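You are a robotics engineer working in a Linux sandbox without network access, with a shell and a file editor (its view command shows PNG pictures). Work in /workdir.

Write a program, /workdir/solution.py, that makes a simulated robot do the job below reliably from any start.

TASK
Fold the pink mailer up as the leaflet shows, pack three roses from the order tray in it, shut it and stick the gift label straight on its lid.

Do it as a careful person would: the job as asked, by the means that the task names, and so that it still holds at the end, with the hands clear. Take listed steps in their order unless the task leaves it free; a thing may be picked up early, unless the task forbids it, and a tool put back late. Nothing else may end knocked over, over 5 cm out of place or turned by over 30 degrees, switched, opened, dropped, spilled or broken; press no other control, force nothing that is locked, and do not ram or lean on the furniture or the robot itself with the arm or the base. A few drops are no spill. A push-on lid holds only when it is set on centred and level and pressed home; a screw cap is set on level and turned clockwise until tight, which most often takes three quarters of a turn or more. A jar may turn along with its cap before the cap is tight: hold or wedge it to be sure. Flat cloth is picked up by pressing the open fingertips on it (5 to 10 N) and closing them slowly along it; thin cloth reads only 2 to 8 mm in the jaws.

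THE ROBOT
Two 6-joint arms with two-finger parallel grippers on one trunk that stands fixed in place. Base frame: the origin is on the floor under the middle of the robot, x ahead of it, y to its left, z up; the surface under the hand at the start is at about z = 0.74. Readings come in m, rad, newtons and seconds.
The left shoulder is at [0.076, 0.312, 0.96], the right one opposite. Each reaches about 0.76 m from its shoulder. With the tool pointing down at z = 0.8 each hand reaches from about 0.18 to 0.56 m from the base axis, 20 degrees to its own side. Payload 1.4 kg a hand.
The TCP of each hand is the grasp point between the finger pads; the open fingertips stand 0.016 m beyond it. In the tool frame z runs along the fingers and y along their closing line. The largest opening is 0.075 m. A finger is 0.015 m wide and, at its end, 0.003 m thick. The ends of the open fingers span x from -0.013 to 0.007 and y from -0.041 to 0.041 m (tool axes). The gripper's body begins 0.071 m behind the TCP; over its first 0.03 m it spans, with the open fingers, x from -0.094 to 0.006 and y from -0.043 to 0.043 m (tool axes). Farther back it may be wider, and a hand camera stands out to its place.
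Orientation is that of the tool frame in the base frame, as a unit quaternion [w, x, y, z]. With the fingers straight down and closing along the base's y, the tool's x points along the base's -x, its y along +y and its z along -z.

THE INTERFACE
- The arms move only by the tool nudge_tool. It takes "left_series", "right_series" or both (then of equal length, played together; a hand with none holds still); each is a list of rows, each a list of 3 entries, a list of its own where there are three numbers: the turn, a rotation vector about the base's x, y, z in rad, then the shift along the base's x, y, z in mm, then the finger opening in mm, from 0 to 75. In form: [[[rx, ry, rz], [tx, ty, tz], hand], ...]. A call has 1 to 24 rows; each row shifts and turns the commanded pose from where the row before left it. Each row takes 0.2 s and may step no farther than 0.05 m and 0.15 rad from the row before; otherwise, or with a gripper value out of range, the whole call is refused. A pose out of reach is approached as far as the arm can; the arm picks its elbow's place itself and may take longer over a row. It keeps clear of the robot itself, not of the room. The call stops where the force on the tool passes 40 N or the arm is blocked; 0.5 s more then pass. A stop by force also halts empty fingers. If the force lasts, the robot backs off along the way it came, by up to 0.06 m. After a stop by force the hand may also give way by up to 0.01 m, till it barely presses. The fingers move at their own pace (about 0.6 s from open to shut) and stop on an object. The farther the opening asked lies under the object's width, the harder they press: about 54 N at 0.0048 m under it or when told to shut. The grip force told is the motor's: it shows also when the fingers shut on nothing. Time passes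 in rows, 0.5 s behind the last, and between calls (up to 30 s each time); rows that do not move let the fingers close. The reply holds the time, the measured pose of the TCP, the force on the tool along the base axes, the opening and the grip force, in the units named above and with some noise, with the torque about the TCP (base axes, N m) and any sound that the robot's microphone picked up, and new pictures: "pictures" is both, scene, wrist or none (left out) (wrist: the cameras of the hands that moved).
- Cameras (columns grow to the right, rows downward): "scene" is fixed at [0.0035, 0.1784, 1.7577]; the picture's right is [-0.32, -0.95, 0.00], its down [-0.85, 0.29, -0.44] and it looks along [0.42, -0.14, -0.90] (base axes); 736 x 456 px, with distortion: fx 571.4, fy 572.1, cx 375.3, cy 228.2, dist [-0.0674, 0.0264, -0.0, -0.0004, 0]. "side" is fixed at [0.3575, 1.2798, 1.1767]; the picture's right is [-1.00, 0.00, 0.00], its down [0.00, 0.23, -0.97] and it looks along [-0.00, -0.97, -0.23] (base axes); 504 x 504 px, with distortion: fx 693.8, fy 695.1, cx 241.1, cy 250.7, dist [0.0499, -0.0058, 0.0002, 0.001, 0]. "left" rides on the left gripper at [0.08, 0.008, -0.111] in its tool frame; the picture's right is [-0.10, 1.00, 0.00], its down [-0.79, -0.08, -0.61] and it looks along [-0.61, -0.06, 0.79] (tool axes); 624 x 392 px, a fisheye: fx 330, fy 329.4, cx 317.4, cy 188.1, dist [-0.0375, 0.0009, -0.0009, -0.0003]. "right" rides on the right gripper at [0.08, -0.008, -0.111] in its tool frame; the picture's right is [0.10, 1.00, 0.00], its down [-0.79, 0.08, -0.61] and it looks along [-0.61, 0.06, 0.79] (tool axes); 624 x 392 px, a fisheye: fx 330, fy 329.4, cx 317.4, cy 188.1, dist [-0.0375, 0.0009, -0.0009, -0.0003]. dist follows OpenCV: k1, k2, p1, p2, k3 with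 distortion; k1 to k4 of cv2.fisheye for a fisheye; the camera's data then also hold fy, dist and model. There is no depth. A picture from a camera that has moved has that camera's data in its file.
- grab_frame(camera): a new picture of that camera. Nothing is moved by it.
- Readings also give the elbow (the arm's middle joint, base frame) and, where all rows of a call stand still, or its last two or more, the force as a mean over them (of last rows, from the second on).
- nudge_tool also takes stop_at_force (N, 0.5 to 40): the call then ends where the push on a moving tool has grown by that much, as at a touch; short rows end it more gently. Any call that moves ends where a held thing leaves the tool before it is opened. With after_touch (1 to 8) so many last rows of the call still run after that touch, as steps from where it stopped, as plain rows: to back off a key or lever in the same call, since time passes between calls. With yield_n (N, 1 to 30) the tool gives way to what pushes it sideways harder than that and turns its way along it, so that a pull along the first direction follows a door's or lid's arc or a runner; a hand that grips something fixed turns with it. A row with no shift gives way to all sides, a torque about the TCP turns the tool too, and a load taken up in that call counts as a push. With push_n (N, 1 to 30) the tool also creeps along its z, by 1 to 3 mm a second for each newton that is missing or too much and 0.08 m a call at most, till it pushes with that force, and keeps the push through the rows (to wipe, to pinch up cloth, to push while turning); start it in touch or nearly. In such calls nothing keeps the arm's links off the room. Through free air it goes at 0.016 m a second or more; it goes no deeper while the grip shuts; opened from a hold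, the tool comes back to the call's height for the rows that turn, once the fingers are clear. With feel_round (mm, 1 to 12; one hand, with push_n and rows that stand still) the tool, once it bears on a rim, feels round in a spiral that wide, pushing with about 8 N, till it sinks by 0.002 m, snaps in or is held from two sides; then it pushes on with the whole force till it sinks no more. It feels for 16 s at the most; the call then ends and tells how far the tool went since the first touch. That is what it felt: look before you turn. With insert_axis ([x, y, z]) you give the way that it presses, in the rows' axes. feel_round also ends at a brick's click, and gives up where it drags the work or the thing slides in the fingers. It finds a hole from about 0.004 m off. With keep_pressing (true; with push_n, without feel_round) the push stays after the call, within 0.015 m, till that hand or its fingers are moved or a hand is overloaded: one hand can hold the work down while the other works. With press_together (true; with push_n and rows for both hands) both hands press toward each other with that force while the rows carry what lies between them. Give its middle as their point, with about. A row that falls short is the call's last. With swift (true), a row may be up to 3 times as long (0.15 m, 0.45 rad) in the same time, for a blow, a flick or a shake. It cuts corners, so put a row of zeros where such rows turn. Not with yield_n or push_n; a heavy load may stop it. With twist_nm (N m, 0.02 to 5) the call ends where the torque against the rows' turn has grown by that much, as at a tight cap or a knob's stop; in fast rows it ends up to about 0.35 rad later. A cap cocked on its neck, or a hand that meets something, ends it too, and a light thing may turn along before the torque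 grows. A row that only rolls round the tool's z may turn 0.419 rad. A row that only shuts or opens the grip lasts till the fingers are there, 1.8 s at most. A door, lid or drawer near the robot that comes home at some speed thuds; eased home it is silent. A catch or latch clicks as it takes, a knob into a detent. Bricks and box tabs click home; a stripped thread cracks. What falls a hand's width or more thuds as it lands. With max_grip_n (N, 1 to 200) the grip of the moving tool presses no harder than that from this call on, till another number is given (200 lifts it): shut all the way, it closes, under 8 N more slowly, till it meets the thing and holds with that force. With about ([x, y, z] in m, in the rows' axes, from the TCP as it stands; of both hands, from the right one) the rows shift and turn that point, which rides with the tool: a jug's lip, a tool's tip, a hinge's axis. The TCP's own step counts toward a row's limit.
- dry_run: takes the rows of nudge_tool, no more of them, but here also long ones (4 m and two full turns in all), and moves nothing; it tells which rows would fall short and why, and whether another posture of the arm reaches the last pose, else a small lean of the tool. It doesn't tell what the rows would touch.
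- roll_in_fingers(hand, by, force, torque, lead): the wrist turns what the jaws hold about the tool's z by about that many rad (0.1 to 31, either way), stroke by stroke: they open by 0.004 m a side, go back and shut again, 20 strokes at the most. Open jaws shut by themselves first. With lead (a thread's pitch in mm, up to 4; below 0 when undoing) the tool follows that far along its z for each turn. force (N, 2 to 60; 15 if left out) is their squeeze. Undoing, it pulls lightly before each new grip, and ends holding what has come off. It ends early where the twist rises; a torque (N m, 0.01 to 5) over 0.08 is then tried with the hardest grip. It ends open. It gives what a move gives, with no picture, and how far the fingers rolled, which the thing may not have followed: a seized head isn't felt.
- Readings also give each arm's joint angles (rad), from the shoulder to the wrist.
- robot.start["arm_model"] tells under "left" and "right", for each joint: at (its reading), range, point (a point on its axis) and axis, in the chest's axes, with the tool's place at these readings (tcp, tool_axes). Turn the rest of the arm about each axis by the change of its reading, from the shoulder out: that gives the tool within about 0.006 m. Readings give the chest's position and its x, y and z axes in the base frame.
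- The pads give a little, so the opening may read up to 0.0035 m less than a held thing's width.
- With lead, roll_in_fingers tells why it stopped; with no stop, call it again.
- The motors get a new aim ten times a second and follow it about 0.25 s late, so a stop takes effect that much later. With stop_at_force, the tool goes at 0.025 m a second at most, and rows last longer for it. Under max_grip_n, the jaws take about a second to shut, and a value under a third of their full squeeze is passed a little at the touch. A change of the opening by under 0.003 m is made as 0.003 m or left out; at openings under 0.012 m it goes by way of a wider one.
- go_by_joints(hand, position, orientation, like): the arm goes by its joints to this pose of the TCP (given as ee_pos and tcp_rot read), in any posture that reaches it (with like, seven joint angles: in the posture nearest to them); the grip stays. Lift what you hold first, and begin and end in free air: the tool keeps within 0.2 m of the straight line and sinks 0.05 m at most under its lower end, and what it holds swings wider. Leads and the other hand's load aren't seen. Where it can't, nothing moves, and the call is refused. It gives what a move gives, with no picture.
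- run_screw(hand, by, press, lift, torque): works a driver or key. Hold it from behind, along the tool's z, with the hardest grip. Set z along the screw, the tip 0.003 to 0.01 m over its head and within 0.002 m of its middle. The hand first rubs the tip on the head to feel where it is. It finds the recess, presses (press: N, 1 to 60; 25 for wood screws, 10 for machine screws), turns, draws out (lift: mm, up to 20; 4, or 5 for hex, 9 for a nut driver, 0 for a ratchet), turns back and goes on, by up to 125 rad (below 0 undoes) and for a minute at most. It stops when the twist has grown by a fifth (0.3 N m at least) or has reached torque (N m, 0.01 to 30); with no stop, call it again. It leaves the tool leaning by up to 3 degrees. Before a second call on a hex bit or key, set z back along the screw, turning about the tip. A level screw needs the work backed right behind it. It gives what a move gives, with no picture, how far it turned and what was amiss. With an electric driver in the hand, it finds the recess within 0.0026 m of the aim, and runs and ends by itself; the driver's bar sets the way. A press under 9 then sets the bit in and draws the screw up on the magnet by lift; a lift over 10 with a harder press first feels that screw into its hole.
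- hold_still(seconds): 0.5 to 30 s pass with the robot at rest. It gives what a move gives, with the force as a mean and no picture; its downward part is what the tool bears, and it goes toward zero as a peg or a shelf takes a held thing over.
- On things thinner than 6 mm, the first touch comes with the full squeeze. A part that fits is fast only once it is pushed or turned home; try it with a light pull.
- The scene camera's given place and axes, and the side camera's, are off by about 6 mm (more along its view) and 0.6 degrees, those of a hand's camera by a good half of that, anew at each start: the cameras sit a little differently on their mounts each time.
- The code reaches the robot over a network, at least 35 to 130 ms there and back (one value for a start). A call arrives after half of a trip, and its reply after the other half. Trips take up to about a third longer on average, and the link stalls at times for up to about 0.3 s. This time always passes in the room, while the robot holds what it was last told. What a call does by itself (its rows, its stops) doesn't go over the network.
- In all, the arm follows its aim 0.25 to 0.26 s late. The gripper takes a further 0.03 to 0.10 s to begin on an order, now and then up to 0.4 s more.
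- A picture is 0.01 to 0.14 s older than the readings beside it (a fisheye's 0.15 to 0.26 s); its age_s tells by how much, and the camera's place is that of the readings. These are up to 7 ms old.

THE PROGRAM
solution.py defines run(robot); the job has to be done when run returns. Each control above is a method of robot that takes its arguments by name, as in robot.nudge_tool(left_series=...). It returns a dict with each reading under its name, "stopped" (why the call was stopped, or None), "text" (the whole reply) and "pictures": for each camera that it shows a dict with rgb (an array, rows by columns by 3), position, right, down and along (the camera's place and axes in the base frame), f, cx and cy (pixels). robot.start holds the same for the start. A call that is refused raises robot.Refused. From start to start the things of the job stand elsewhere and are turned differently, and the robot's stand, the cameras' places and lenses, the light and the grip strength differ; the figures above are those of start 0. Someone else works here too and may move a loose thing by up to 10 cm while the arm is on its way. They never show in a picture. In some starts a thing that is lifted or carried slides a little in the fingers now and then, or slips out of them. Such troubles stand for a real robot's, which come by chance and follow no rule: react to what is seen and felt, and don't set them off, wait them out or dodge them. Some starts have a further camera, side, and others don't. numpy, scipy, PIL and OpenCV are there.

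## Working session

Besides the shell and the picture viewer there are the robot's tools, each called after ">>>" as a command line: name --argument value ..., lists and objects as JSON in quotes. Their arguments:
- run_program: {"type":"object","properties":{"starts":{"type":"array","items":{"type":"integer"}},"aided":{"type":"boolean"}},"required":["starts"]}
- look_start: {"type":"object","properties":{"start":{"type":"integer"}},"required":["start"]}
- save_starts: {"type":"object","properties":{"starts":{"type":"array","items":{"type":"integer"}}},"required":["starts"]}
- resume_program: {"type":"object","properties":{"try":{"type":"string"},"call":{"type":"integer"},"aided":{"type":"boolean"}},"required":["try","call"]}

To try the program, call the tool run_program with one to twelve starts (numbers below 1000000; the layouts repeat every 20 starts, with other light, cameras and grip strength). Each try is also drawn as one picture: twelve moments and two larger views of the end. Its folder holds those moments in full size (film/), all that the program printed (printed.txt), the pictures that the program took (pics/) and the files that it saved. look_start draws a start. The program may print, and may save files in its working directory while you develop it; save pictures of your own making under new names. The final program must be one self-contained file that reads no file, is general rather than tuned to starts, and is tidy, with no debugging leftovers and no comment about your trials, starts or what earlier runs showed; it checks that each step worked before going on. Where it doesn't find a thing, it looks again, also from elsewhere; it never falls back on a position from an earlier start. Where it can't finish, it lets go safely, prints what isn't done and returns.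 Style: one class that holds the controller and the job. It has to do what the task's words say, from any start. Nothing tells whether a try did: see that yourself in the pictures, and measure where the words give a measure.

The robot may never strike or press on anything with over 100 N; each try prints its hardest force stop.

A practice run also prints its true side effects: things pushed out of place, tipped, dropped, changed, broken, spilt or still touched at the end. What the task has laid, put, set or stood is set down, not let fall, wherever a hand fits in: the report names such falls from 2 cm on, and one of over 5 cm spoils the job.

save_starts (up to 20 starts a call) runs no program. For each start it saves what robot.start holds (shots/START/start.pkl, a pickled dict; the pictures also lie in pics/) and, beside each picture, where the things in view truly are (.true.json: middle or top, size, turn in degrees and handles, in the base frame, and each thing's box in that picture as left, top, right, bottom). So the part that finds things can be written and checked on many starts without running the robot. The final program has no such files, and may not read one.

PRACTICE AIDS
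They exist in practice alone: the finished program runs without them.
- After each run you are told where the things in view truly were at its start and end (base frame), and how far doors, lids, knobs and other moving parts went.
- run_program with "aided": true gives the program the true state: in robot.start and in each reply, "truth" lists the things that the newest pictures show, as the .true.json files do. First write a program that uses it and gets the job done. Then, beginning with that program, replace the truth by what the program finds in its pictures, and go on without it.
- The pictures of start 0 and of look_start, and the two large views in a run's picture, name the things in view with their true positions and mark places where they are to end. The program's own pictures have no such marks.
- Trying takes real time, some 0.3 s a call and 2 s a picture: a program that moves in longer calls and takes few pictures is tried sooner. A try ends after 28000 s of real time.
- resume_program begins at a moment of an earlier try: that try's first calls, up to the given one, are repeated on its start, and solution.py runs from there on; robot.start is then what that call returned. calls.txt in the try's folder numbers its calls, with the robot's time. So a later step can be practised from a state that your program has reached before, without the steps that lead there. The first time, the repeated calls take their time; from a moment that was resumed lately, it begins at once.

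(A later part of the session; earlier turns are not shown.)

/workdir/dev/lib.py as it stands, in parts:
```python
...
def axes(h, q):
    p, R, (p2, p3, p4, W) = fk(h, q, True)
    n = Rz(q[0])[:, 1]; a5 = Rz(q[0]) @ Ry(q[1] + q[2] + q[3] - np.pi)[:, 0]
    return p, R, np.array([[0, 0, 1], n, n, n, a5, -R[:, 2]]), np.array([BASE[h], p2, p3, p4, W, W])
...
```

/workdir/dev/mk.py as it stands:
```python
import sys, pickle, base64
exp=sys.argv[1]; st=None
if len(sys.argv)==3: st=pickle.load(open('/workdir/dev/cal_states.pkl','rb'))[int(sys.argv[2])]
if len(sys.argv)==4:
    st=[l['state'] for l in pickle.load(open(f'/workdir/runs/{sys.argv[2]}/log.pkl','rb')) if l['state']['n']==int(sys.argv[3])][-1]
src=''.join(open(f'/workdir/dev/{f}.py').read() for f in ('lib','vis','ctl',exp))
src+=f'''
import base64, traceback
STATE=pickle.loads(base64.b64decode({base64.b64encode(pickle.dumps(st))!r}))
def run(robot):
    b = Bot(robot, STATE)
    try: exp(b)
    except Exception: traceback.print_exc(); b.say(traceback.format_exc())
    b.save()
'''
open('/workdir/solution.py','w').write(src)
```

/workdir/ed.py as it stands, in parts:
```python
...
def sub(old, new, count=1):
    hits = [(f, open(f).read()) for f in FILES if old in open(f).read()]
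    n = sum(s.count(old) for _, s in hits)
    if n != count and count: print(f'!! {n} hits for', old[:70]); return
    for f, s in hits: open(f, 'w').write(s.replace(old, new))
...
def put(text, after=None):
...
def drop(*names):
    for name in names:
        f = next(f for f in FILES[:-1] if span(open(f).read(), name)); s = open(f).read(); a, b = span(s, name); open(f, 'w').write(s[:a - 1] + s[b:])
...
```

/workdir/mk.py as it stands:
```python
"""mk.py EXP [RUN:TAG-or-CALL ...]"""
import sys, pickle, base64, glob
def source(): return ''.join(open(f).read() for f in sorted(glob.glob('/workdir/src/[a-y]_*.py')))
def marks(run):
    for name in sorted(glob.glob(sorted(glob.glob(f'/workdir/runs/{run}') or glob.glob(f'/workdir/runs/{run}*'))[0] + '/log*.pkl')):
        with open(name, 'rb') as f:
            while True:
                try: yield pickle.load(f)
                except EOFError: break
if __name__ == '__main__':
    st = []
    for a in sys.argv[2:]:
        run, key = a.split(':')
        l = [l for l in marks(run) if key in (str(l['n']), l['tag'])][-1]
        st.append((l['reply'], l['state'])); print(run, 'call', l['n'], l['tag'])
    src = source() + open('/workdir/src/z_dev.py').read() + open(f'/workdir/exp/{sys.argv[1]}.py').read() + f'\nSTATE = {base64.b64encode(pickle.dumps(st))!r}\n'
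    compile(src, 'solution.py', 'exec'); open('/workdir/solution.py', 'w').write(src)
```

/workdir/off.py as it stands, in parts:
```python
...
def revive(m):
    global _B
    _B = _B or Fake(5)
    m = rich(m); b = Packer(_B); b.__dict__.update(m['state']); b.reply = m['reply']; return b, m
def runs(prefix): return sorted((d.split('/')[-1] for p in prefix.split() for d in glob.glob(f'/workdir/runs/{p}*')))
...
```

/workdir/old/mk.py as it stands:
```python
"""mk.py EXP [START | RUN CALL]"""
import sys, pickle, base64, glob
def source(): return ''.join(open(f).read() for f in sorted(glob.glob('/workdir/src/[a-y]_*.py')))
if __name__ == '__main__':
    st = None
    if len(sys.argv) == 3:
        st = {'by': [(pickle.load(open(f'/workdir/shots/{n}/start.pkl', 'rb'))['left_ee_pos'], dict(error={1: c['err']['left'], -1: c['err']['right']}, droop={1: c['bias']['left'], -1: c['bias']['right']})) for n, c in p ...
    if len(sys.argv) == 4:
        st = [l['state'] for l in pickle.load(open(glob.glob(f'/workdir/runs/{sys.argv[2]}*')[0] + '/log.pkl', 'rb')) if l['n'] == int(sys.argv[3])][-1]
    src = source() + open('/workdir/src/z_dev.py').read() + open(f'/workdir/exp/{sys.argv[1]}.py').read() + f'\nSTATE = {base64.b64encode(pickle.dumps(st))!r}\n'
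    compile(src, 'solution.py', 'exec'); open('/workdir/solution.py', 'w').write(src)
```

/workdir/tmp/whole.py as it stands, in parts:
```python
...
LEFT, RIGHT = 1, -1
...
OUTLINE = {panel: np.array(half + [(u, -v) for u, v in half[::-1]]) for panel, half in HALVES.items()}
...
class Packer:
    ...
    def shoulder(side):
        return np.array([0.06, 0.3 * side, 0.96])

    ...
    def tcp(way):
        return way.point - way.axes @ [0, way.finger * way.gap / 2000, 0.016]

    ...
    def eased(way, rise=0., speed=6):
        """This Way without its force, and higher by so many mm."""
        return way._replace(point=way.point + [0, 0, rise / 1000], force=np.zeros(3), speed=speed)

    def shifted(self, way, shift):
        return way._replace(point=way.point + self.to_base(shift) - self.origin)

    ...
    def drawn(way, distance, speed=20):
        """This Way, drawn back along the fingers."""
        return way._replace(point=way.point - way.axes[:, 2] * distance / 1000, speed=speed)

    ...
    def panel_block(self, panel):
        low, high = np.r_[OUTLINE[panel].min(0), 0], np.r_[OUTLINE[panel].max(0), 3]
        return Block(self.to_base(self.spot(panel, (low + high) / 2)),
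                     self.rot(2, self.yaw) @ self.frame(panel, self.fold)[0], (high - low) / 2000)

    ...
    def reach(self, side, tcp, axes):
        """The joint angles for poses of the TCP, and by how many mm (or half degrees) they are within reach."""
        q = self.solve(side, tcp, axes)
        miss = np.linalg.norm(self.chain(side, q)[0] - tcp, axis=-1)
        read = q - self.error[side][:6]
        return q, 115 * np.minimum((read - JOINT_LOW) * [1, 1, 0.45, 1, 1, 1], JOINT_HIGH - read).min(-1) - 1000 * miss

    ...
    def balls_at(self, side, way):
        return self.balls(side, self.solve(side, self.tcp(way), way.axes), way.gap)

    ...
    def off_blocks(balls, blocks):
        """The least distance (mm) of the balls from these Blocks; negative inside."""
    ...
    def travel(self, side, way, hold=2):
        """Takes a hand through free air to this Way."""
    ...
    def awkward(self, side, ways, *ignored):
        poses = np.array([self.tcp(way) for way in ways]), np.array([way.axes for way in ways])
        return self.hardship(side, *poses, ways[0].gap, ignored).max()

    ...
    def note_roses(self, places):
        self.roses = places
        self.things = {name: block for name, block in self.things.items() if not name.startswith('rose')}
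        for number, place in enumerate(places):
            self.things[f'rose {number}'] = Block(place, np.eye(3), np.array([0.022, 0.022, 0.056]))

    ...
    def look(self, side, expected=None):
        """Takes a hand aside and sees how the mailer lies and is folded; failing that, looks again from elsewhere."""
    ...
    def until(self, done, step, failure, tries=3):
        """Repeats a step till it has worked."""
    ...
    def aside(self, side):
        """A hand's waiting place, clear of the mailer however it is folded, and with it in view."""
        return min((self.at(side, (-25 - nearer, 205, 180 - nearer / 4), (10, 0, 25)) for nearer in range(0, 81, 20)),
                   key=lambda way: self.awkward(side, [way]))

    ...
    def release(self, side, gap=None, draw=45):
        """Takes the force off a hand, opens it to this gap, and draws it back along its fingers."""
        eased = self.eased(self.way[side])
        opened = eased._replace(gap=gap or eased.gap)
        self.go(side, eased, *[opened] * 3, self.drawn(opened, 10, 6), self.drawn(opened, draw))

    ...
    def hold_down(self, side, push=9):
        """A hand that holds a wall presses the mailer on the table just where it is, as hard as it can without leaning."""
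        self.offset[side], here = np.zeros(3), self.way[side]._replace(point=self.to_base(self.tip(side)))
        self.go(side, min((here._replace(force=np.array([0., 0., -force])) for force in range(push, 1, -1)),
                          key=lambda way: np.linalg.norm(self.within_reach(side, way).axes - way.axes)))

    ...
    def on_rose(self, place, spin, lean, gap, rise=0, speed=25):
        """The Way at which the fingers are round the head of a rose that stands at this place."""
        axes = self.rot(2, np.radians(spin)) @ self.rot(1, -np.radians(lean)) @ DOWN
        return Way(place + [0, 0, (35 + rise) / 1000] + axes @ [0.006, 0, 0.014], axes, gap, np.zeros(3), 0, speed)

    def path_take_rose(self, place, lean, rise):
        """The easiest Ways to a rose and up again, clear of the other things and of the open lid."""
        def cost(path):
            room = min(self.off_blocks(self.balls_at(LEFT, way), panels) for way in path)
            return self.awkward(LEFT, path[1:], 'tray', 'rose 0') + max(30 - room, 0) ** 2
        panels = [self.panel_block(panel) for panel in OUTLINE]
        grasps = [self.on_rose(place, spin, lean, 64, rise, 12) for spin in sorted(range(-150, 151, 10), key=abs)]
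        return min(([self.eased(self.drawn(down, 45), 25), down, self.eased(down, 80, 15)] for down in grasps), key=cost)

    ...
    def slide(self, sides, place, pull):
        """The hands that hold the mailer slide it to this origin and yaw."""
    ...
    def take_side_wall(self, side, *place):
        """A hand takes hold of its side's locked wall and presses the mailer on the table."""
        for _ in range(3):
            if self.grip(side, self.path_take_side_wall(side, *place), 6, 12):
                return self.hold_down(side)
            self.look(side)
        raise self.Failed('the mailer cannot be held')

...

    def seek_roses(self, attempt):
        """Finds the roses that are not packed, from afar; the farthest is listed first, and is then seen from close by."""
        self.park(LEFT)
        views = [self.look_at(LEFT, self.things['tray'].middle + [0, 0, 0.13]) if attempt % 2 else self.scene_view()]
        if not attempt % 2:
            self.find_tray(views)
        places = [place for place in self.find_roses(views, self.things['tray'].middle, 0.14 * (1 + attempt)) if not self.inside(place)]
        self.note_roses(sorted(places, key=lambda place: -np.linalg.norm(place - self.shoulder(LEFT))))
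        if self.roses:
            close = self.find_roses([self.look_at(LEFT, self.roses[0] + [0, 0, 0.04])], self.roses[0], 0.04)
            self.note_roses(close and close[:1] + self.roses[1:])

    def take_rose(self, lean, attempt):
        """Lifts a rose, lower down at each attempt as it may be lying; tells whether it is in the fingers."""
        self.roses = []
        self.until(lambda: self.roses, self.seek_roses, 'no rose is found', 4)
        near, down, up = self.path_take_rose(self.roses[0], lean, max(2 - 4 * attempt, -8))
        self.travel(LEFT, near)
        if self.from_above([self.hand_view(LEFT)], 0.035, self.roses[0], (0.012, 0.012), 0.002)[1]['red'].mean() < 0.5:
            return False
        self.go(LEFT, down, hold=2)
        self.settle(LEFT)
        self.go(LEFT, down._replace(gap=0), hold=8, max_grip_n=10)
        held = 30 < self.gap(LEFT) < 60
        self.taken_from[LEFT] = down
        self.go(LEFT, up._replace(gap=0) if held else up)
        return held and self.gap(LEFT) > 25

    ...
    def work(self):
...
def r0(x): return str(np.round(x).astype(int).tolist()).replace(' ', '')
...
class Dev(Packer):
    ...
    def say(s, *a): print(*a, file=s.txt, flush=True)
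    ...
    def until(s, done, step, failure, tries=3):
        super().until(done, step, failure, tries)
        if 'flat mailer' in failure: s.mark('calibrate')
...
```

```bash
cd /workdir; cat > tmp/e.py <<'E'
from ed import *
drop('path_take_rose')
put('''
    def rose_grasp(self, number, lean, rise=2):
        """How awkward this rose is to take past the other things and the open lid, and the Ways to it and up again."""
        panels, grasps = [self.panel_block(panel) for panel in OUTLINE], []
        for spin in sorted(range(-150, 151, 10), key=abs):
            down = self.on_rose(self.roses[number], spin, lean, 64, rise, 12)
            path = [self.eased(self.drawn(down, 45), 25), down, self.eased(down, 80, 15)]
            room = min(self.off_blocks(self.balls_at(LEFT, way), panels) for way in path)
            grasps.append((self.awkward(LEFT, path[1:], 'tray', f'rose {number}') + max(30 - room, 0) ** 2, path))
        return min(grasps, key=lambda grasp: grasp[0])
''', after='on_rose')
sub("near, down, up = self.path_take_rose(self.roses[0], lean, max(2 - 4 * attempt, -8))", "near, down, up = self.rose_grasp(0, lean, max(2 - 4 * attempt, -8))[1]")
sub('''    def seek_roses(self, attempt):
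        """Finds the roses that are not packed, from afar; the farthest is listed first, and is then seen from close by."""''', '''    def seek_roses(self, lean, attempt):
        """Finds the roses that are not packed; the farthest that is easy to take is listed first, and seen from close by."""''')
sub('''        self.note_roses(sorted(places, key=lambda place: -np.linalg.norm(place - self.shoulder(LEFT))))
''', '''        self.note_roses(places)
        ranks = [self.rose_grasp(number, lean)[0] - 1500 * np.linalg.norm(place - self.shoulder(LEFT))
                 for number, place in enumerate(places)]
        self.note_roses([places[number] for number in np.argsort(ranks)])
''')
sub("self.until(lambda: self.roses, self.seek_roses, 'no rose is found', 4)", "self.until(lambda: self.roses, lambda search: self.seek_roses(lean, search), 'no rose is found', 4)")
E
PYTHONPATH=. python3 tmp/e.py; cat > tmp/t1.py <<'E'
from off import *
import copy
from multiprocessing import Pool
def ev(b,path):
    P=[b.panel_block(p) for p in OUTLINE]
    lid=min(b.off_blocks(b.balls_at(LEFT,w),P) for w in path)
    oth=min(b.off_blocks(b.balls_at(LEFT,w),[t for n,t in b.things.items() if n not in('tray','rose 0')]) for w in path)
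    sp=min(b.reach(LEFT,b.tcp(w),w.axes)[1] for w in path)
    return lid,oth,sp
def old(b,lean):
    down=min((b.on_rose(b.roses[0],spin,lean,64,2,12) for spin in sorted(range(-150,151,10),key=abs)),key=lambda way:b.awkward(LEFT,[way,b.eased(way,80)],'tray','rose 0'))
    return [b.eased(b.drawn(down,45),25),down,b.eased(down,80)]
def job(r):
    rng=np.random.default_rng(1)
    m=next((m for m in marks(r) if m['tag']=='at' and m.get('who')=='seek_roses'),None)
    if not m: return []
    b,m=revive(m); R=list(b.roses); o,y=b.origin,b.yaw; out=[]
    if len(R)!=3: return []
    for k in range(8):
        b.origin=o+(k>0)*rng.normal(size=3)*[.015,.025,0]; b.yaw=y+(k>0)*rng.normal()*.1
        res=[]
        for mode in (0,1e9,1500,600):
            P=list(R); e=[]
            for lean in (46,23,27):
                b.note_roses(P)
                rank=[(b.rose_grasp(n,lean)[0] if 0<mode<1e8 else 0)-(mode or 1)*np.linalg.norm(p-b.shoulder(LEFT)) for n,p in enumerate(P)]
                P=[P[n] for n in np.argsort(rank)]; b.note_roses(P)
                e.append(ev(b,b.rose_grasp(0,lean)[1] if mode else old(b,lean))); P=P[1:]
            res.append(np.min(e,0))
        out.append(res)
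    print(r,r0(np.min(out,0)),flush=True)
    return out
if __name__=='__main__':
    A=np.array(sum(Pool(4).map(job,runs('095 092')),[]))
    for k in range(4): print(k,'lid<0',(A[:,k,0]<0).mean().round(3),'lid<8',(A[:,k,0]<8).mean().round(3),'oth<8',(A[:,k,1]<8).mean().round(3),'sp<8',(A[:,k,2]<8).mean().round(3),A[:,k].min(0))
E
OMP_NUM_THREADS=1 ./py tmp/t1.py
```

```text
092_start67 [[-14,17,63],[5,17,17],[29,20,5],[29,20,5]]
092_start65 [[66,19,75],[66,19,75],[66,19,75],[66,19,75]]
092_start63 [[4,25,63],[29,19,68],[29,19,68],[29,19,68]]
092_start60 [[44,18,61],[44,18,61],[44,18,61],[44,18,61]]
092_start68 [[30,17,75],[30,17,75],[30,17,75],[82,24,69]]
092_start66 [[122,20,53],[122,20,53],[122,20,53],[122,20,53]]
092_start61 [[102,22,47],[102,22,47],[102,22,47],[102,22,47]]
092_start64 [[47,16,69],[47,16,69],[32,16,61],[32,22,56]]
092_start69 [[117,19,54],[117,19,54],[117,19,54],[117,19,54]]
095_start72 [[54,16,18],[54,16,18],[54,16,18],[54,16,18]]
092_start76 [[60,20,77],[60,20,77],[60,20,77],[60,20,77]]
095_start62 [[30,20,67],[30,20,67],[30,20,67],[30,20,67]]
095_start73 [[125,20,59],[125,20,59],[125,20,59],[125,20,59]]
092_start70 [[-4,15,24],[30,15,24],[30,15,11],[31,15,11]]
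092_start77 [[95,16,41],[95,16,41],[95,16,41],[62,26,32]]
095_start71 [[126,20,48],[126,20,48],[126,20,48],[126,20,48]]
095_start86 [[121,20,55],[121,20,55],[121,20,55],[121,20,55]]
095_start74 [[18,19,69],[29,19,69],[29,19,69],[29,19,69]]
095_start78 [[86,18,72],[86,18,72],[86,18,72],[86,18,72]]
095_start89 [[111,20,54],[111,20,54],[111,20,54],[111,20,54]]
095_start79 [[66,20,65],[66,20,65],[66,20,65],[76,24,25]]
095_start87 [[-13,15,64],[6,15,16],[31,20,30],[31,20,30]]
095_start75 [[-8,3,44],[15,-2,3],[29,-2,18],[29,-2,18]]
095_start97 [[153,15,42],[153,15,42],[37,25,33],[37,25,33]]
0 lid<0 0.057 lid<8 0.094 oth<8 0.042 sp<8 0.0 [-13.9   3.4  18.5]
1 lid<0 0.0 lid<8 0.026 oth<8 0.042 sp<8 0.026 [ 5.  -2.4  2.6]
2 lid<0 0.0 lid<8 0.0 oth<8 0.036 sp<8 0.042 [28.7 -1.7  5.4]
3 lid<0 0.0 lid<8 0.0 oth<8 0.042 sp<8 0.042 [28.7 -1.7  5.4]
```

```bash
cd /workdir; cat > tmp/t2.py <<'E'
from off import *
for r in ('095_start75','092_start67'):
    m=next((m for m in marks(r) if m['tag']=='at' and m.get('who')=='seek_roses'),None)
    b,m=revive(m); P=list(b.roses); print(r,r0(b.origin*1000),round(np.degrees(b.yaw)),[r0(p*1000) for p in P],{k:(r0(t.middle*1000),r0(t.half*1000)) for k,t in b.things.items() if k=='leaflet'})
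    for lean in (46,23,27):
        b.note_roses(P)
        for n in range(len(P)):
            c,path=b.rose_grasp(n,lean)
            print(' ',lean,r0(P[n][:2]*1000),round(c),'spin',round(np.degrees(np.arctan2(path[1].axes[1,2],path[1].axes[0,2]))),{k:r0([b.off_blocks(b.balls_at(LEFT,w),[t]) for w in path]) for k,t in b.things.items() if k not in('tray',f'rose {n}','feeder','label')},r0([b.reach(LEFT,b.tcp(w),w.axes)[1] for w in path]))
        rank=[b.rose_grasp(n,lean)[0]-1500*np.linalg.norm(p-b.shoulder(LEFT)) for n,p in enumerate(P)]
        P=[P[n] for n in np.argsort(rank)][1:]
E
./py tmp/t2.py; grep -n -i "rose" runs/095_start75/log.txt | cut -c1-200 | head -20
```

```text
095_start75 [391,-10,740] 34 ['[393,290,740]', '[375,242,740]', '[323,318,740]'] {'leaflet': ('[802,-38,988]', '[100,215,300]')}
  46 [393,290] 599 spin -90 {'trunk': '[171,170,174]', 'leaflet': '[237,206,227]', 'rose 1': '[56,17,50]', 'rose 2': '[25,-2,47]'} [3,16,16]
  46 [375,242] 193 spin 40 {'trunk': '[51,76,78]', 'leaflet': '[239,205,227]', 'rose 0': '[47,11,47]', 'rose 2': '[51,20,53]'} [72,66,78]
  46 [323,318] 0 spin -40 {'trunk': '[-2,23,29]', 'leaflet': '[342,301,318]', 'rose 0': '[71,33,59]', 'rose 1': '[87,51,71]'} [42,34,49]
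  23 [375,242] 9 spin -110 {'trunk': '[160,140,160]', 'leaflet': '[215,191,217]', 'rose 1': '[35,19,52]'} [18,24,24]
  23 [393,290] 33 spin 60 {'trunk': '[147,143,160]', 'leaflet': '[222,199,224]', 'rose 0': '[34,16,50]'} [85,89,82]
  27 [393,290] 0 spin 0 {'trunk': '[71,74,96]', 'leaflet': '[240,201,227]'} [77,75,90]
092_start67 [375,-81,740] 14 ['[482,160,740]', '[446,94,740]', '[431,215,740]'] {'leaflet': ('[785,-229,988]', '[100,215,300]')}
  46 [482,160] 28 spin -60 {'trunk': '[205,220,223]', 'leaflet': '[235,191,210]', 'rose 1': '[54,17,51]', 'rose 2': '[31,17,68]'} [84,82,78]
  46 [446,94] 8 spin -120 {'trunk': '[247,225,241]', 'leaflet': '[175,154,178]', 'rose 0': '[34,20,68]', 'rose 2': '[53,36,83]'} [5,16,16]
  46 [431,215] 0 spin -10 {'trunk': '[68,99,102]', 'leaflet': '[294,255,274]', 'rose 0': '[64,26,54]', 'rose 1': '[78,55,79]'} [52,62,71]
  23 [482,160] 0 spin -30 {'trunk': '[180,185,199]', 'leaflet': '[210,171,198]', 'rose 1': '[41,29,61]'} [68,68,62]
  23 [431,215] 0 spin -20 {'trunk': '[123,125,144]', 'leaflet': '[271,235,259]', 'rose 0': '[64,23,60]'} [85,85,79]
  27 [431,215] 0 spin 0 {'trunk': '[104,112,129]', 'leaflet': '[269,234,258]'} [89,89,83]
2:3 roses ['[-4,402]', '[70,380]', '[71,304]'] true ['[79,295,0]', '[78,371,0]', '[5,395,0]']
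15:106 roses ['[78,379]', '[7,404]', '[78,304]'] true ['[79,309,0]', '[80,385,0]', '[8,410,0]']
159:362 LOOK pack_roses  => ok 0.02/0 [-2,0,0]
161:364 roses ['[127,310]', '[170,246]', '[128,217]'] true ['[132,220,0]', '[175,251,0]', '[131,314,0]']
163:367 roses ['[175,251]', '[135,221]'] true ['[132,220,0]', '[175,251,0]', '[131,314,0]']
165:372 take_rose l [177,256,22] d=[-1,1,-1] F=[-1,0,3] g=64.0 box=[-2,0,0]
166:373 take_rose l [178,257,21] d=[-1,2,-2] F=[0,0,2] g=43.5 l=-1
167:374 take_rose l [179,256,100] d=[0,1,-3] F=[0,0,-3] g=43.5 bw=88 l=1
171:379 pack_rose l [16,1,99] d=[1,1,-2] F=[1,1,-2] g=50.5 box=[-2,1,-1]
173:388 LOOK pack_rose  => ok 0.02/0 [-2,0,0]
174:388 roses ['[19,3]'] true ['[22,3,0]', '[127,315,0]', '[129,221,0]']
176:390 roses ['[123,311]', '[124,217]'] true ['[22,3,0]', '[127,315,0]', '[129,221,0]']
178:393 roses ['[129,223]'] true ['[22,3,0]', '[127,315,0]', '[129,221,0]']
180:397 take_rose l [126,226,18] d=[-3,3,-4] F=[0,1,2] g=64.0 
182:399 take_rose l [130,222,23] d=[2,-2,1] F=[0,1,0] g=42.3 
183:400 take_rose l [128,223,100] d=[0,0,-2] F=[1,1,-2] g=42.3 
186:403 pack_rose l [-21,-42,96] d=[0,1,-4] F=[1,1,-2] g=49.3 
188:413 LOOK pack_rose  => ok 0.02/0 [-3,0,0]
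189:413 roses ['[-6,-41]', '[22,5]'] true ['[22,3,0]', '[-6,-42,0]', '[127,315,0]']
191:415 roses ['[123,311]'] true ['[22,3,0]', '[-6,-42,0]', '[127,315,0]']
```

```bash
cd /workdir; cat > tmp/e.py <<'E'
from ed import *
sub("self.awkward(LEFT, path[1:], 'tray', f'rose {number}')", "self.awkward(LEFT, path, 'tray', f'rose {number}')")
E
PYTHONPATH=. python3 tmp/e.py; ./py tmp/t2.py | cut -c1-170;  OMP_NUM_THREADS=1 ./py tmp/t1.py | grep -E "start(67|75|70|87)|lid"; grep -n "def fit_mailer" -A26 solution.py; cat exp/y3.py exp/y4.py
```

```text
095_start75 [391,-10,740] 34 ['[393,290,740]', '[375,242,740]', '[323,318,740]'] {'leaflet': ('[802,-38,988]', '[100,215,300]')}
  46 [393,290] 599 spin -90 {'trunk': '[171,170,174]', 'leaflet': '[237,206,227]', 'rose 1': '[56,17,50]', 'rose 2': '[25,-2,47]'} [3,16,16]
  46 [375,242] 193 spin 40 {'trunk': '[51,76,78]', 'leaflet': '[239,205,227]', 'rose 0': '[47,11,47]', 'rose 2': '[51,20,53]'} [72,66,78]
  46 [323,318] 2 spin -50 {'trunk': '[21,41,45]', 'leaflet': '[336,296,313]', 'rose 0': '[66,27,55]', 'rose 1': '[92,57,76]'} [57,47,61]
  23 [375,242] 9 spin -110 {'trunk': '[160,140,160]', 'leaflet': '[215,191,217]', 'rose 1': '[35,19,52]'} [18,24,24]
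  23 [393,290] 33 spin 60 {'trunk': '[147,143,160]', 'leaflet': '[222,199,224]', 'rose 0': '[34,16,50]'} [85,89,82]
  27 [393,290] 0 spin 0 {'trunk': '[71,74,96]', 'leaflet': '[240,201,227]'} [77,75,90]
092_start67 [375,-81,740] 14 ['[482,160,740]', '[446,94,740]', '[431,215,740]'] {'leaflet': ('[785,-229,988]', '[100,215,300]')}
  46 [482,160] 28 spin -60 {'trunk': '[205,220,223]', 'leaflet': '[235,191,210]', 'rose 1': '[54,17,51]', 'rose 2': '[31,17,68]'} [84,82,78]
  46 [446,94] 19 spin -110 {'trunk': '[243,223,239]', 'leaflet': '[183,160,186]', 'rose 0': '[33,18,71]', 'rose 2': '[55,21,70]'} [31,43,43]
  46 [431,215] 0 spin -10 {'trunk': '[68,99,102]', 'leaflet': '[294,255,274]', 'rose 0': '[64,26,54]', 'rose 1': '[78,55,79]'} [52,62,71]
  23 [446,94] 314 spin -50 {'trunk': '[177,177,192]', 'leaflet': '[195,158,184]', 'rose 1': '[68,51,88]'} [69,69,63]
  23 [431,215] 0 spin 0 {'trunk': '[116,117,138]', 'leaflet': '[262,229,253]', 'rose 0': '[73,49,79]'} [84,85,79]
  27 [446,94] 232 spin -130 {'trunk': '[233,210,225]', 'leaflet': '[162,143,169]'} [12,17,17]
092_start67 [[-14,17,63],[5,17,17],[5,17,12],[6,17,12]]
092_start70 [[-4,15,24],[30,15,24],[30,15,11],[31,15,11]]
095_start75 [[-8,3,44],[15,-2,3],[29,15,18],[29,19,18]]
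095_start87 [[-13,15,64],[6,15,16],[31,20,30],[31,20,30]]
0 lid<0 0.057 lid<8 0.094 oth<8 0.042 sp<8 0.0 [-13.9   3.4  18.5]
1 lid<0 0.0 lid<8 0.026 oth<8 0.042 sp<8 0.026 [ 5.  -2.4  2.6]
2 lid<0 0.0 lid<8 0.01 oth<8 0.0 sp<8 0.0 [ 5.3 14.9 11.2]
3 lid<0 0.0 lid<8 0.005 oth<8 0.0 sp<8 0.0 [ 6.4 14.5 10.8]
991:    def fit_mailer(self, views, expected, tolerance):
992-        """Fits the mailer's place and folds to the pictures; expected are the folds that should just have changed."""
993-        cards, parts = [self.card_map(view) for view in views], ['u', 'v', 'turn', *self.fold]
994-        spread = np.array([12 if part in expected else self.drift.get(part, 2.5) for part in parts])
995-
996-        def best(states):
997-            return max(states, key=lambda state: self.agreement(views, cards, state)[0])
998-        starts = [np.r_[0, 0, 0, list({**self.fold, **change}.values())] for change in (expected, {})[:1 + bool(expected)]]
999-        found = []
1000-        for scatter, limit in ((0, 0.08), (30, 0.08), (60, tolerance)):
1001-            if scatter:
1002-                starts = [np.r_[self.search(lambda draws: [-self.agreement(views, cards, np.r_[draw, start[3:]])[0] for draw in draws],
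1003-                                            start[:3], scatter * np.array([1, 1, 0.3]), 5, 30), start[3:]] for start in starts]
1004-            state = best([self.refine(views, cards, start, spread, (24, 12, 6)) for start in starts])
1005-            for part in expected:
1006-                number, (low, high) = parts.index(part), sorted((expected[part], self.fold[part]))
1007-                state = best([state, *(np.r_[state[:number], value, state[number + 1:]]
1008-                                       for value in np.arange(low - 20 - scatter / 2, high + 30 + scatter / 2, 4))])
1009-            found.append(self.refine(views, cards, state, spread, (8, 4)))
1010-            state = best(found)
1011-            if self.agreement(views, cards, state)[1] < limit:
1012-                self.origin, self.yaw = self.to_base([*state[:2], 0]), self.yaw + np.radians(state[2])
1013-                self.fold = dict(zip(self.fold, state[3:]))
1014-                return True
1015-        return False
1016-
1017-    def look(self, side, expected=None):
class Exp(Dev):
    def exp(s):
        s.origin = np.array([0, 0, .74]); D = []; rg = s.random
        def probe(h, w, kind):
            tcp, A = s.command[h]; row = [s.vector(w.axes @ A.T).tolist(), ((s.tcp(w) - tcp) * 1000).tolist(), 0.]
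            o = s.robot.dry_run(**{NAME[h] + '_series': [row]}); D.append((kind, h, s.command[h], row, o['text'], s.command[-h], s.joints(-h)))
        s.park(LEFT); s.park(RIGHT)
        for h in NAME:
            s.go(h, s.at(h, (400, 150, 200)), s.at(h, (380, 100, 70)))
            for _ in range(120): probe(h, s.at(h, rg.uniform([150, -50, -30], [280, 300, 60]), rg.uniform([-100, -45, -10], [100, 0, 50])), 'body')
            s.go(h, s.at(h, (400, 150, 200))); s.park(h)
        for turn in ((0, -20, 30), (-90, 0, 35), (75, -15, 30)):
            s.go(RIGHT, s.at(RIGHT, (400, 150, 200)), s.at(RIGHT, (400, 60, 60), turn)); s.go(LEFT, s.at(LEFT, (380, 220, 120), (0, 0, 25)))
            for _ in range(70): probe(LEFT, s.at(LEFT, rg.uniform([330, -120, 20], [470, -20, 150]), rg.uniform([-100, -40, -10], [100, 5, 35])), 'arm')
        pickle.dump(D, open('D.pkl', 'wb'))
        s.park(LEFT); h = RIGHT
        for turn in ((0, -30, 10), (30, -20, 30)):
            A = s.at(h, (400, 100, 60), turn); s.go(h, s.at(h, (420, 120, 80)), A); s.say(s.tip(h))
            c = s.command[h]; o = s.robot.nudge_tool(right_series=[[[0, -.02, .03], [-30, 0, -2], 0]] * 8); s.say(o['text'][:700], o['stopped'], 1000 * (o['right_ee_pos'] - c[0]))
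            s.reply = o; s.resync(h)
class Exp(Dev):
    def exp(s):
        s.watch = 1
        s.lock_side(LEFT)
        s.make_room(LEFT, s.path_take_side_wall(LEFT, -5, 28, 33))
        s.take_side_wall(LEFT, -5, 28, 33)
        s.release(RIGHT, 30, 70)
        s.look(RIGHT)
        s.lock_side(RIGHT)
```

```bash
cd /workdir; cat > exp/y5.py <<'E'
class Exp(Dev):
    def pack_rose(s, attempt):
        n = len(s.packed)
        if n and not attempt:
            g = np.random.default_rng(int(1e5 * abs(s.origin[0])))
            s.take_side_wall(LEFT); s.travel(RIGHT, s.shifted(s.aside(RIGHT), (0, -40, 0))); s.hold_down(LEFT, 2)
            k = 1 if n == 1 else -1
            d = np.array([g.uniform(-.02, .01) * k, g.uniform(-.05, -.01), 0]), k * g.uniform(.25, .45)
            s.say('SHOVE', r0([*d[0][:2] * 1000, np.degrees(d[1])]))
            s.slide([LEFT], (s.origin + d[0], s.yaw + d[1]), .5); s.hold_down(LEFT); s.release(LEFT, 28, 70); s.look(LEFT)
        super().pack_rose(attempt)
    def shut_mailer(s):
        s.take_side_wall(RIGHT); s.look(LEFT); s.release(RIGHT, 28, 70); raise Stop
    def exp(s):
        s.work()
E
python3 mk.py y2 && T=300 python3 dry.py 12 && python3 mk.py y5 && T=6000 python3 dry.py 12 | grep -E "SHOVE|place|EXC|stop|end|tight"
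```

```text
5 
664 stick_label l [19,32,11] d=[-11,35,-48] F=[0,1,0] g=2.5 
665 stick_label l [32,-2,71] d=[2,1,4] F=[0,1,0] g=2.5 
666 release l [31,22,108] d=[1,2,2] F=[0,1,0] g=2.5 
===== stick_label 670 1000.0000000000773
671 release l [27,42,193] d=[1,1,3] F=[0,1,0] g=22.5 
end t 1012.6000000000797 cpu 36

place [436,10,6] [430,7,11] [234,3]
place [428,8,11] None [0,0]
place [428,8,11] [422,10,-2] [5765,7]
place [418,9,-2] [429,4,21] [875,13]
SHOVE [-3,-16,21]
place [426,-11,42] None [0,0]
SHOVE [12,-38,-17]
place [437,-49,25] None [0,0]
stop
end t 708.0000000000222 cpu 26
```

```bash
cd /workdir; sed -i 's/g.uniform(-.02, .01) \* k, g.uniform(-.05, -.01)/g.uniform(-.045, -.02), g.uniform(-.03, .0)/' exp/y5.py; python3 mk.py y5
```

```text
(no output)
```

>>> run_program --starts '[103,67,75,87]' --aided true

```text
start 103: the program ran to its end; ended at 980 s after 527 calls; force stops 0; side effects: none; picture: runs/100_start103/film.png
truly, at the start (base frame, m): pink mailer middle [0.298, -0.082, 0.741], turned -71.0 degrees; rose middle [0.484, 0.173, 0.769], turned 171.0 degrees; pink mailer inside top [0.302, -0.081, 0.743], turned -71.0 degrees; rose middle [0.489, 0.249, 0.769], turned 101.0 degrees; rose middle [0.42, 0.28, 0.769], turned 31.0 degrees; gift label middle [0.41, -0.498, 0.815], turned -81.0 degrees; pink mailer left back ear middle [0.341, 0.046, 0.741], turned to 0.0 degrees (shut 90.0, open 0.0); pink mailer left inner wall middle [0.241, 0.089, 0.741], turned to -0.0 degrees (shut 90.0, open 0.0); pink mailer left wall top middle [0.251, 0.059, 0.741], turned to -0.0 degrees (shut 90.0, open 0.0); pink mailer left outer wall middle [0.261, 0.029, 0.741], turned to 0.0 degrees (shut 90.0, open 0.0); pink mailer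 left lid wing middle [0.423, 0.063, 0.741], turned to 0.0 degrees (shut 90.0, open 0.0); pink mailer left front ear middle [0.187, -0.005, 0.741], turned to -0.0 degrees (shut 90.0, open 0.0); pink mailer right outer wall middle [0.335, -0.193, 0.741], turned to 0.0 degrees (shut 90.0, open 0.0); pink mailer back wall middle [0.377, -0.056, 0.741], turned to -0.0 degrees (shut 90.0, open 0.0); pink mailer right front ear middle [0.256, -0.211, 0.741], turned to -0.0 degrees (shut 90.0, open 0.0); pink mailer front wall middle [0.22, -0.108, 0.741], turned to -0.0 degrees (shut 90.0, open 0.0)
truly, at the end (base frame, m): pink mailer middle [0.36, -0.098, 0.741], turned -65.0 degrees; rose middle [0.385, -0.086, 0.768], turned -73.0 degrees; pink mailer inside top [0.364, -0.097, 0.743], turned -65.0 degrees; rose middle [0.381, -0.132, 0.768], turned 29.0 degrees; rose middle [0.341, -0.056, 0.768], turned -35.0 degrees; gift label middle [0.41, -0.498, 0.815], turned -81.0 degrees; pink mailer right wall top middle [0.396, -0.176, 0.799], turned to 80.6 degrees (shut 90.0, open 0.0); pink mailer right front ear middle [0.369, -0.188, 0.769], turned to 89.5 degrees (shut 90.0, open 0.0); pink mailer right inner wall middle [0.395, -0.172, 0.772], turned to 98.6 degrees (shut 90.0, open 0.0); pink mailer right outer wall middle [0.398, -0.178, 0.77], turned to 89.6 degrees (shut 90.0, open 0.0); pink mailer front wall middle [0.312, -0.121, 0.77], turned to 90.3 degrees (shut 90.0, open 0.0); pink mailer right lid wing middle [0.451, -0.164, 0.852], turned to 0.0 degrees (shut 90.0, open 0.0); pink mailer right back ear middle [0.424, -0.163, 0.769], turned to 89.5 degrees (shut 90.0, open 0.0); pink mailer lid middle [0.41, -0.075, 0.851], turned to 0.0 degrees (shut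 90.0, open 0.0); pink mailer left lid wing middle [0.368, 0.013, 0.852], turned to 0.0 degrees (shut 90.0, open 0.0); pink mailer back wall middle [0.409, -0.075, 0.77], turned to 89.7 degrees (shut 90.0, open 0.0)
truly, parts that move: pink mailer left back ear turns from 90 (shut) to 0 (open) degrees: 0 at the start, -76.6 to 148.1 on the way, 89.5 at the end; pink mailer left inner wall turns from 90 (shut) to 0 (open) degrees: -0 at the start, -0.2 to 101.4 on the way, 96.8 at the end; pink mailer left wall top turns from 90 (shut) to 0 (open) degrees: -0 at the start, -0 to 98.3 on the way, 82.4 at the end; pink mailer left outer wall turns from 90 (shut) to 0 (open) degrees: 0 at the start, -1.3 to 90.4 on the way, 89.5 at the end; pink mailer left lid wing turns from 90 (shut) to 0 (open) degrees: 0 at the start, 0 to 0.1 on the way, 0 at the end; pink mailer left front ear turns from 90 (shut) to 0 (open) degrees: -0 at the start, -0.3 to 166.9 on the way, 89.5 at the end; pink mailer right outer wall turns from 90 (shut) to 0 (open) degrees: 0 at the start, -0.1 to 90.2 on the way, 89.6 at the end; pink mailer back wall turns from 90 (shut) to 0 (open) degrees: -0 at the start, -0 to 161.8 on the way, 89.7 at the end

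start 67: the program ran to its end; ended at 1019 s after 547 calls; force stops 0; side effects: none; picture: runs/100_start67/film.png
truly, at the start (base frame, m): pink mailer middle [0.29, -0.092, 0.741], turned -101.0 degrees; rose middle [0.49, 0.16, 0.769], turned 74.0 degrees; pink mailer inside top [0.294, -0.093, 0.743], turned -101.0 degrees; rose middle [0.45, 0.095, 0.769], turned 144.0 degrees; rose middle [0.441, 0.218, 0.769], turned 4.0 degrees; gift label middle [0.433, -0.478, 0.815], turned -96.0 degrees; pink mailer left inner wall middle [0.324, 0.085, 0.741], turned to -0.0 degrees (shut 90.0, open 0.0); pink mailer left wall top middle [0.318, 0.054, 0.741], turned to -0.0 degrees (shut 90.0, open 0.0); pink mailer left outer wall middle [0.312, 0.023, 0.741], turned to 0.0 degrees (shut 90.0, open 0.0); pink mailer right outer wall middle [0.268, -0.207, 0.741], turned to 0.0 degrees (shut 90.0, open 0.0); pink mailer back wall middle [0.371, -0.107, 0.741], turned to -0.0 degrees (shut 90.0, open 0.0); pink mailer right back ear middle [0.349, -0.214, 0.741], turned to 0.0 degrees (shut 90.0, open 0.0); pink mailer right wall top middle [0.262, -0.238, 0.741], turned to -0.0 degrees (shut 90.0, open 0.0); pink mailer left back ear middle [0.39, -0.001, 0.741], turned to 0.0 degrees (shut 90.0, open 0.0); pink mailer left front ear middle [0.23, 0.03, 0.741], turned to -0.0 degrees (shut 90.0, open 0.0); pink mailer front wall middle [0.209, -0.077, 0.741], turned to -0.0 degrees (shut 90.0, open 0.0)
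truly, at the end (base frame, m): pink mailer middle [0.368, -0.12, 0.741], turned -65.0 degrees; rose middle [0.391, -0.11, 0.768], turned 161.0 degrees; pink mailer inside top [0.372, -0.119, 0.743], turned -65.0 degrees; rose middle [0.381, -0.154, 0.768], turned 72.0 degrees; rose middle [0.347, -0.081, 0.768], turned -59.0 degrees; gift label middle [0.433, -0.478, 0.815], turned -96.0 degrees; pink mailer right wall top middle [0.404, -0.198, 0.799], turned to 80.5 degrees (shut 90.0, open 0.0); pink mailer right front ear middle [0.376, -0.21, 0.769], turned to 89.5 degrees (shut 90.0, open 0.0); pink mailer right inner wall middle [0.402, -0.194, 0.772], turned to 98.7 degrees (shut 90.0, open 0.0); pink mailer right outer wall middle [0.405, -0.201, 0.77], turned to 89.6 degrees (shut 90.0, open 0.0); pink mailer front wall middle [0.319, -0.143, 0.77], turned to 89.5 degrees (shut 90.0, open 0.0); pink mailer right lid wing middle [0.458, -0.186, 0.852], turned to 0.2 degrees (shut 90.0, open 0.0); pink mailer right back ear middle [0.432, -0.185, 0.769], turned to 89.5 degrees (shut 90.0, open 0.0); pink mailer lid middle [0.417, -0.098, 0.851], turned to 0.6 degrees (shut 90.0, open 0.0); pink mailer left lid wing middle [0.376, -0.009, 0.852], turned to 0.2 degrees (shut 90.0, open 0.0); pink mailer back wall middle [0.417, -0.098, 0.77], turned to 89.7 degrees (shut 90.0, open 0.0)
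truly, parts that move: pink mailer left inner wall turns from 90 (shut) to 0 (open) degrees: -0 at the start, -0.1 to 111 on the way, 99.2 at the end; pink mailer left wall top turns from 90 (shut) to 0 (open) degrees: -0 at the start, -0.2 to 98.3 on the way, 79.9 at the end; pink mailer left outer wall turns from 90 (shut) to 0 (open) degrees: 0 at the start, -1.3 to 90.4 on the way, 89.6 at the end; pink mailer right outer wall turns from 90 (shut) to 0 (open) degrees: 0 at the start, -0.1 to 90.1 on the way, 89.6 at the end; pink mailer back wall turns from 90 (shut) to 0 (open) degrees: -0 at the start, -0 to 160.9 on the way, 89.7 at the end; pink mailer right back ear turns from 90 (shut) to 0 (open) degrees: 0 at the start, -73.1 to 147.1 on the way, 89.5 at the end; pink mailer right wall top turns from 90 (shut) to 0 (open) degrees: -0 at the start, -0 to 98.3 on the way, 80.5 at the end; pink mailer left back ear turns from 90 (shut) to 0 (open) degrees: 0 at the start, -73.5 to 143.1 on the way, 89.5 at the end

start 75: the program ran to its end; ended at 992 s after 520 calls; force stops 0; side effects: none; picture: runs/100_start75/film.png
truly, at the start (base frame, m): pink mailer middle [0.312, -0.086, 0.741], turned -92.0 degrees; rose middle [0.402, 0.22, 0.769], turned 173.0 degrees; pink mailer inside top [0.316, -0.086, 0.743], turned -92.0 degrees; rose middle [0.405, 0.296, 0.769], turned 103.0 degrees; rose middle [0.334, 0.324, 0.769], turned 33.0 degrees; gift label middle [0.405, -0.322, 0.815], turned -101.0 degrees; order tray middle [0.387, 0.284, 0.746], turned -147.0 degrees; pink mailer right outer wall middle [0.308, -0.203, 0.741], turned to 0.0 degrees (shut 90.0, open 0.0); pink mailer back wall middle [0.394, -0.089, 0.741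], turned to -0.0 degrees (shut 90.0, open 0.0); pink mailer front wall middle [0.229, -0.084, 0.741], turned to -0.0 degrees (shut 90.0, open 0.0); pink mailer right back ear middle [0.389, -0.197, 0.741], turned to 0.0 degrees (shut 90.0, open 0.0); pink mailer right front ear middle [0.227, -0.192, 0.741], turned to -0.0 degrees (shut 90.0, open 0.0); pink mailer right wall top middle [0.307, -0.235, 0.741], turned to -0.0 degrees (shut 90.0, open 0.0); pink mailer right inner wall middle [0.306, -0.266, 0.741], turned to -0.0 degrees (shut 90.0, open 0.0); pink mailer left outer wall middle [0.315, 0.031, 0.741], turned to 0.0 degrees (shut 90.0, open 0.0); pink mailer left back ear middle [0.396, 0.02, 0.741], turned to 0.0 degrees (shut 90.0, open 0.0)
truly, at the end (base frame, m): pink mailer middle [0.348, -0.027, 0.741], turned -62.0 degrees; rose middle [0.37, -0.013, 0.768], turned -71.0 degrees; pink mailer inside top [0.352, -0.025, 0.743], turned -62.0 degrees; rose middle [0.368, -0.067, 0.768], turned 32.0 degrees; rose middle [0.328, 0.01, 0.768], turned 11.0 degrees; gift label middle [0.405, -0.322, 0.815], turned -101.0 degrees; pink mailer right wall top middle [0.388, -0.102, 0.799], turned to 80.2 degrees (shut 90.0, open 0.0); pink mailer right front ear middle [0.361, -0.116, 0.769], turned to 89.5 degrees (shut 90.0, open 0.0); pink mailer right inner wall middle [0.386, -0.099, 0.772], turned to 99.0 degrees (shut 90.0, open 0.0); pink mailer right outer wall middle [0.39, -0.105, 0.77], turned to 89.6 degrees (shut 90.0, open 0.0); pink mailer front wall middle [0.3, -0.052, 0.77], turned to 89.5 degrees (shut 90.0, open 0.0); pink mailer right lid wing middle [0.443, -0.087, 0.852], turned to 0.0 degrees (shut 90.0, open 0.0); pink mailer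 right back ear middle [0.415, -0.088, 0.769], turned to 89.5 degrees (shut 90.0, open 0.0); pink mailer lid middle [0.397, -0.001, 0.851], turned to -0.1 degrees (shut 90.0, open 0.0); pink mailer left lid wing middle [0.351, 0.085, 0.852], turned to 0.1 degrees (shut 90.0, open 0.0); pink mailer back wall middle [0.396, -0.001, 0.77], turned to 89.5 degrees (shut 90.0, open 0.0)
truly, parts that move: pink mailer right outer wall turns from 90 (shut) to 0 (open) degrees: 0 at the start, -0.4 to 90.4 on the way, 89.6 at the end; pink mailer back wall turns from 90 (shut) to 0 (open) degrees: -0 at the start, -0 to 161.9 on the way, 89.5 at the end; pink mailer front wall turns from 90 (shut) to 0 (open) degrees: -0 at the start, -0 to 89.5 on the way, 89.5 at the end; pink mailer right back ear turns from 90 (shut) to 0 (open) degrees: 0 at the start, -76.4 to 145.6 on the way, 89.5 at the end; pink mailer right front ear turns from 90 (shut) to 0 (open) degrees: -0 at the start, -0 to 168 on the way, 89.5 at the end; pink mailer right wall top turns from 90 (shut) to 0 (open) degrees: -0 at the start, -0 to 98.2 on the way, 80.2 at the end; pink mailer right inner wall turns from 90 (shut) to 0 (open) degrees: -0 at the start, -0 to 101.9 on the way, 99 at the end; pink mailer left outer wall turns from 90 (shut) to 0 (open) degrees: 0 at the start, -0.4 to 90.4 on the way, 89.5 at the end

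start 87: the program ran to its end; ended at 1001 s after 546 calls; force stops 0; side effects: none; picture: runs/100_start87/film.png
truly, at the start (base frame, m): pink mailer middle [0.29, -0.092, 0.741], turned -101.0 degrees; rose middle [0.49, 0.16, 0.769], turned 74.0 degrees; pink mailer inside top [0.294, -0.093, 0.743], turned -101.0 degrees; rose middle [0.45, 0.095, 0.769], turned 144.0 degrees; rose middle [0.441, 0.219, 0.769], turned 4.0 degrees; gift label middle [0.434, -0.478, 0.815], turned -96.0 degrees; pink mailer right outer wall middle [0.268, -0.207, 0.741], turned to 0.0 degrees (shut 90.0, open 0.0); pink mailer right back ear middle [0.349, -0.214, 0.741], turned to 0.0 degrees (shut 90.0, open 0.0); pink mailer back wall middle [0.371, -0.107, 0.741], turned to -0.0 degrees (shut 90.0, open 0.0); pink mailer right wall top middle [0.262, -0.238, 0.741], turned to -0.0 degrees (shut 90.0, open 0.0); pink mailer right front ear middle [0.19, -0.183, 0.741], turned to -0.0 degrees (shut 90.0, open 0.0); pink mailer front wall middle [0.209, -0.077, 0.741], turned to -0.0 degrees (shut 90.0, open 0.0); pink mailer right inner wall middle [0.256, -0.269, 0.741], turned to -0.0 degrees (shut 90.0, open 0.0); pink mailer right lid wing middle [0.433, -0.219, 0.741], turned to 0.0 degrees (shut 90.0, open 0.0); pink mailer lid middle [0.45, -0.122, 0.741], turned to -0.0 degrees (shut 90.0, open 0.0); pink mailer left outer wall middle [0.312, 0.023, 0.741], turned to 0.0 degrees (shut 90.0, open 0.0)
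truly, at the end (base frame, m): pink mailer middle [0.365, -0.099, 0.741], turned -64.0 degrees; rose middle [0.392, -0.084, 0.768], turned -77.0 degrees; pink mailer inside top [0.368, -0.097, 0.743], turned -64.0 degrees; rose middle [0.388, -0.134, 0.768], turned 25.0 degrees; rose middle [0.344, -0.058, 0.768], turned -58.0 degrees; gift label middle [0.434, -0.478, 0.815], turned -96.0 degrees; pink mailer right wall top middle [0.402, -0.176, 0.799], turned to 79.6 degrees (shut 90.0, open 0.0); pink mailer right front ear middle [0.374, -0.189, 0.769], turned to 89.5 degrees (shut 90.0, open 0.0); pink mailer right inner wall middle [0.4, -0.172, 0.772], turned to 99.6 degrees (shut 90.0, open 0.0); pink mailer right outer wall middle [0.403, -0.179, 0.77], turned to 89.6 degrees (shut 90.0, open 0.0); pink mailer front wall middle [0.316, -0.123, 0.77], turned to 89.6 degrees (shut 90.0, open 0.0); pink mailer right lid wing middle [0.456, -0.164, 0.852], turned to 0.2 degrees (shut 90.0, open 0.0); pink mailer right back ear middle [0.429, -0.163, 0.769], turned to 89.5 degrees (shut 90.0, open 0.0); pink mailer lid middle [0.414, -0.076, 0.851], turned to 0.3 degrees (shut 90.0, open 0.0); pink mailer left lid wing middle [0.371, 0.013, 0.852], turned to 0.1 degrees (shut 90.0, open 0.0); pink mailer tuck flap middle [0.414, -0.076, 0.928], turned to 0.7 degrees (shut 90.0, open 0.0)
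truly, parts that move: pink mailer right outer wall turns from 90 (shut) to 0 (open) degrees: 0 at the start, -0.2 to 90.4 on the way, 89.6 at the end; pink mailer right back ear turns from 90 (shut) to 0 (open) degrees: 0 at the start, -72.9 to 148 on the way, 89.5 at the end; pink mailer back wall turns from 90 (shut) to 0 (open) degrees: -0 at the start, -0 to 160.9 on the way, 89.7 at the end; pink mailer right wall top turns from 90 (shut) to 0 (open) degrees: -0 at the start, -0 to 99 on the way, 79.6 at the end; pink mailer right front ear turns from 90 (shut) to 0 (open) degrees: -0 at the start, -0 to 168.2 on the way, 89.5 at the end; pink mailer front wall turns from 90 (shut) to 0 (open) degrees: -0 at the start, -0 to 89.6 on the way, 89.6 at the end; pink mailer right inner wall turns from 90 (shut) to 0 (open) degrees: -0 at the start, -0 to 110.5 on the way, 99.6 at the end; pink mailer right lid wing turns from 90 (shut) to 0 (open) degrees: 0 at the start, 0 to 0.2 on the way, 0.2 at the end
```

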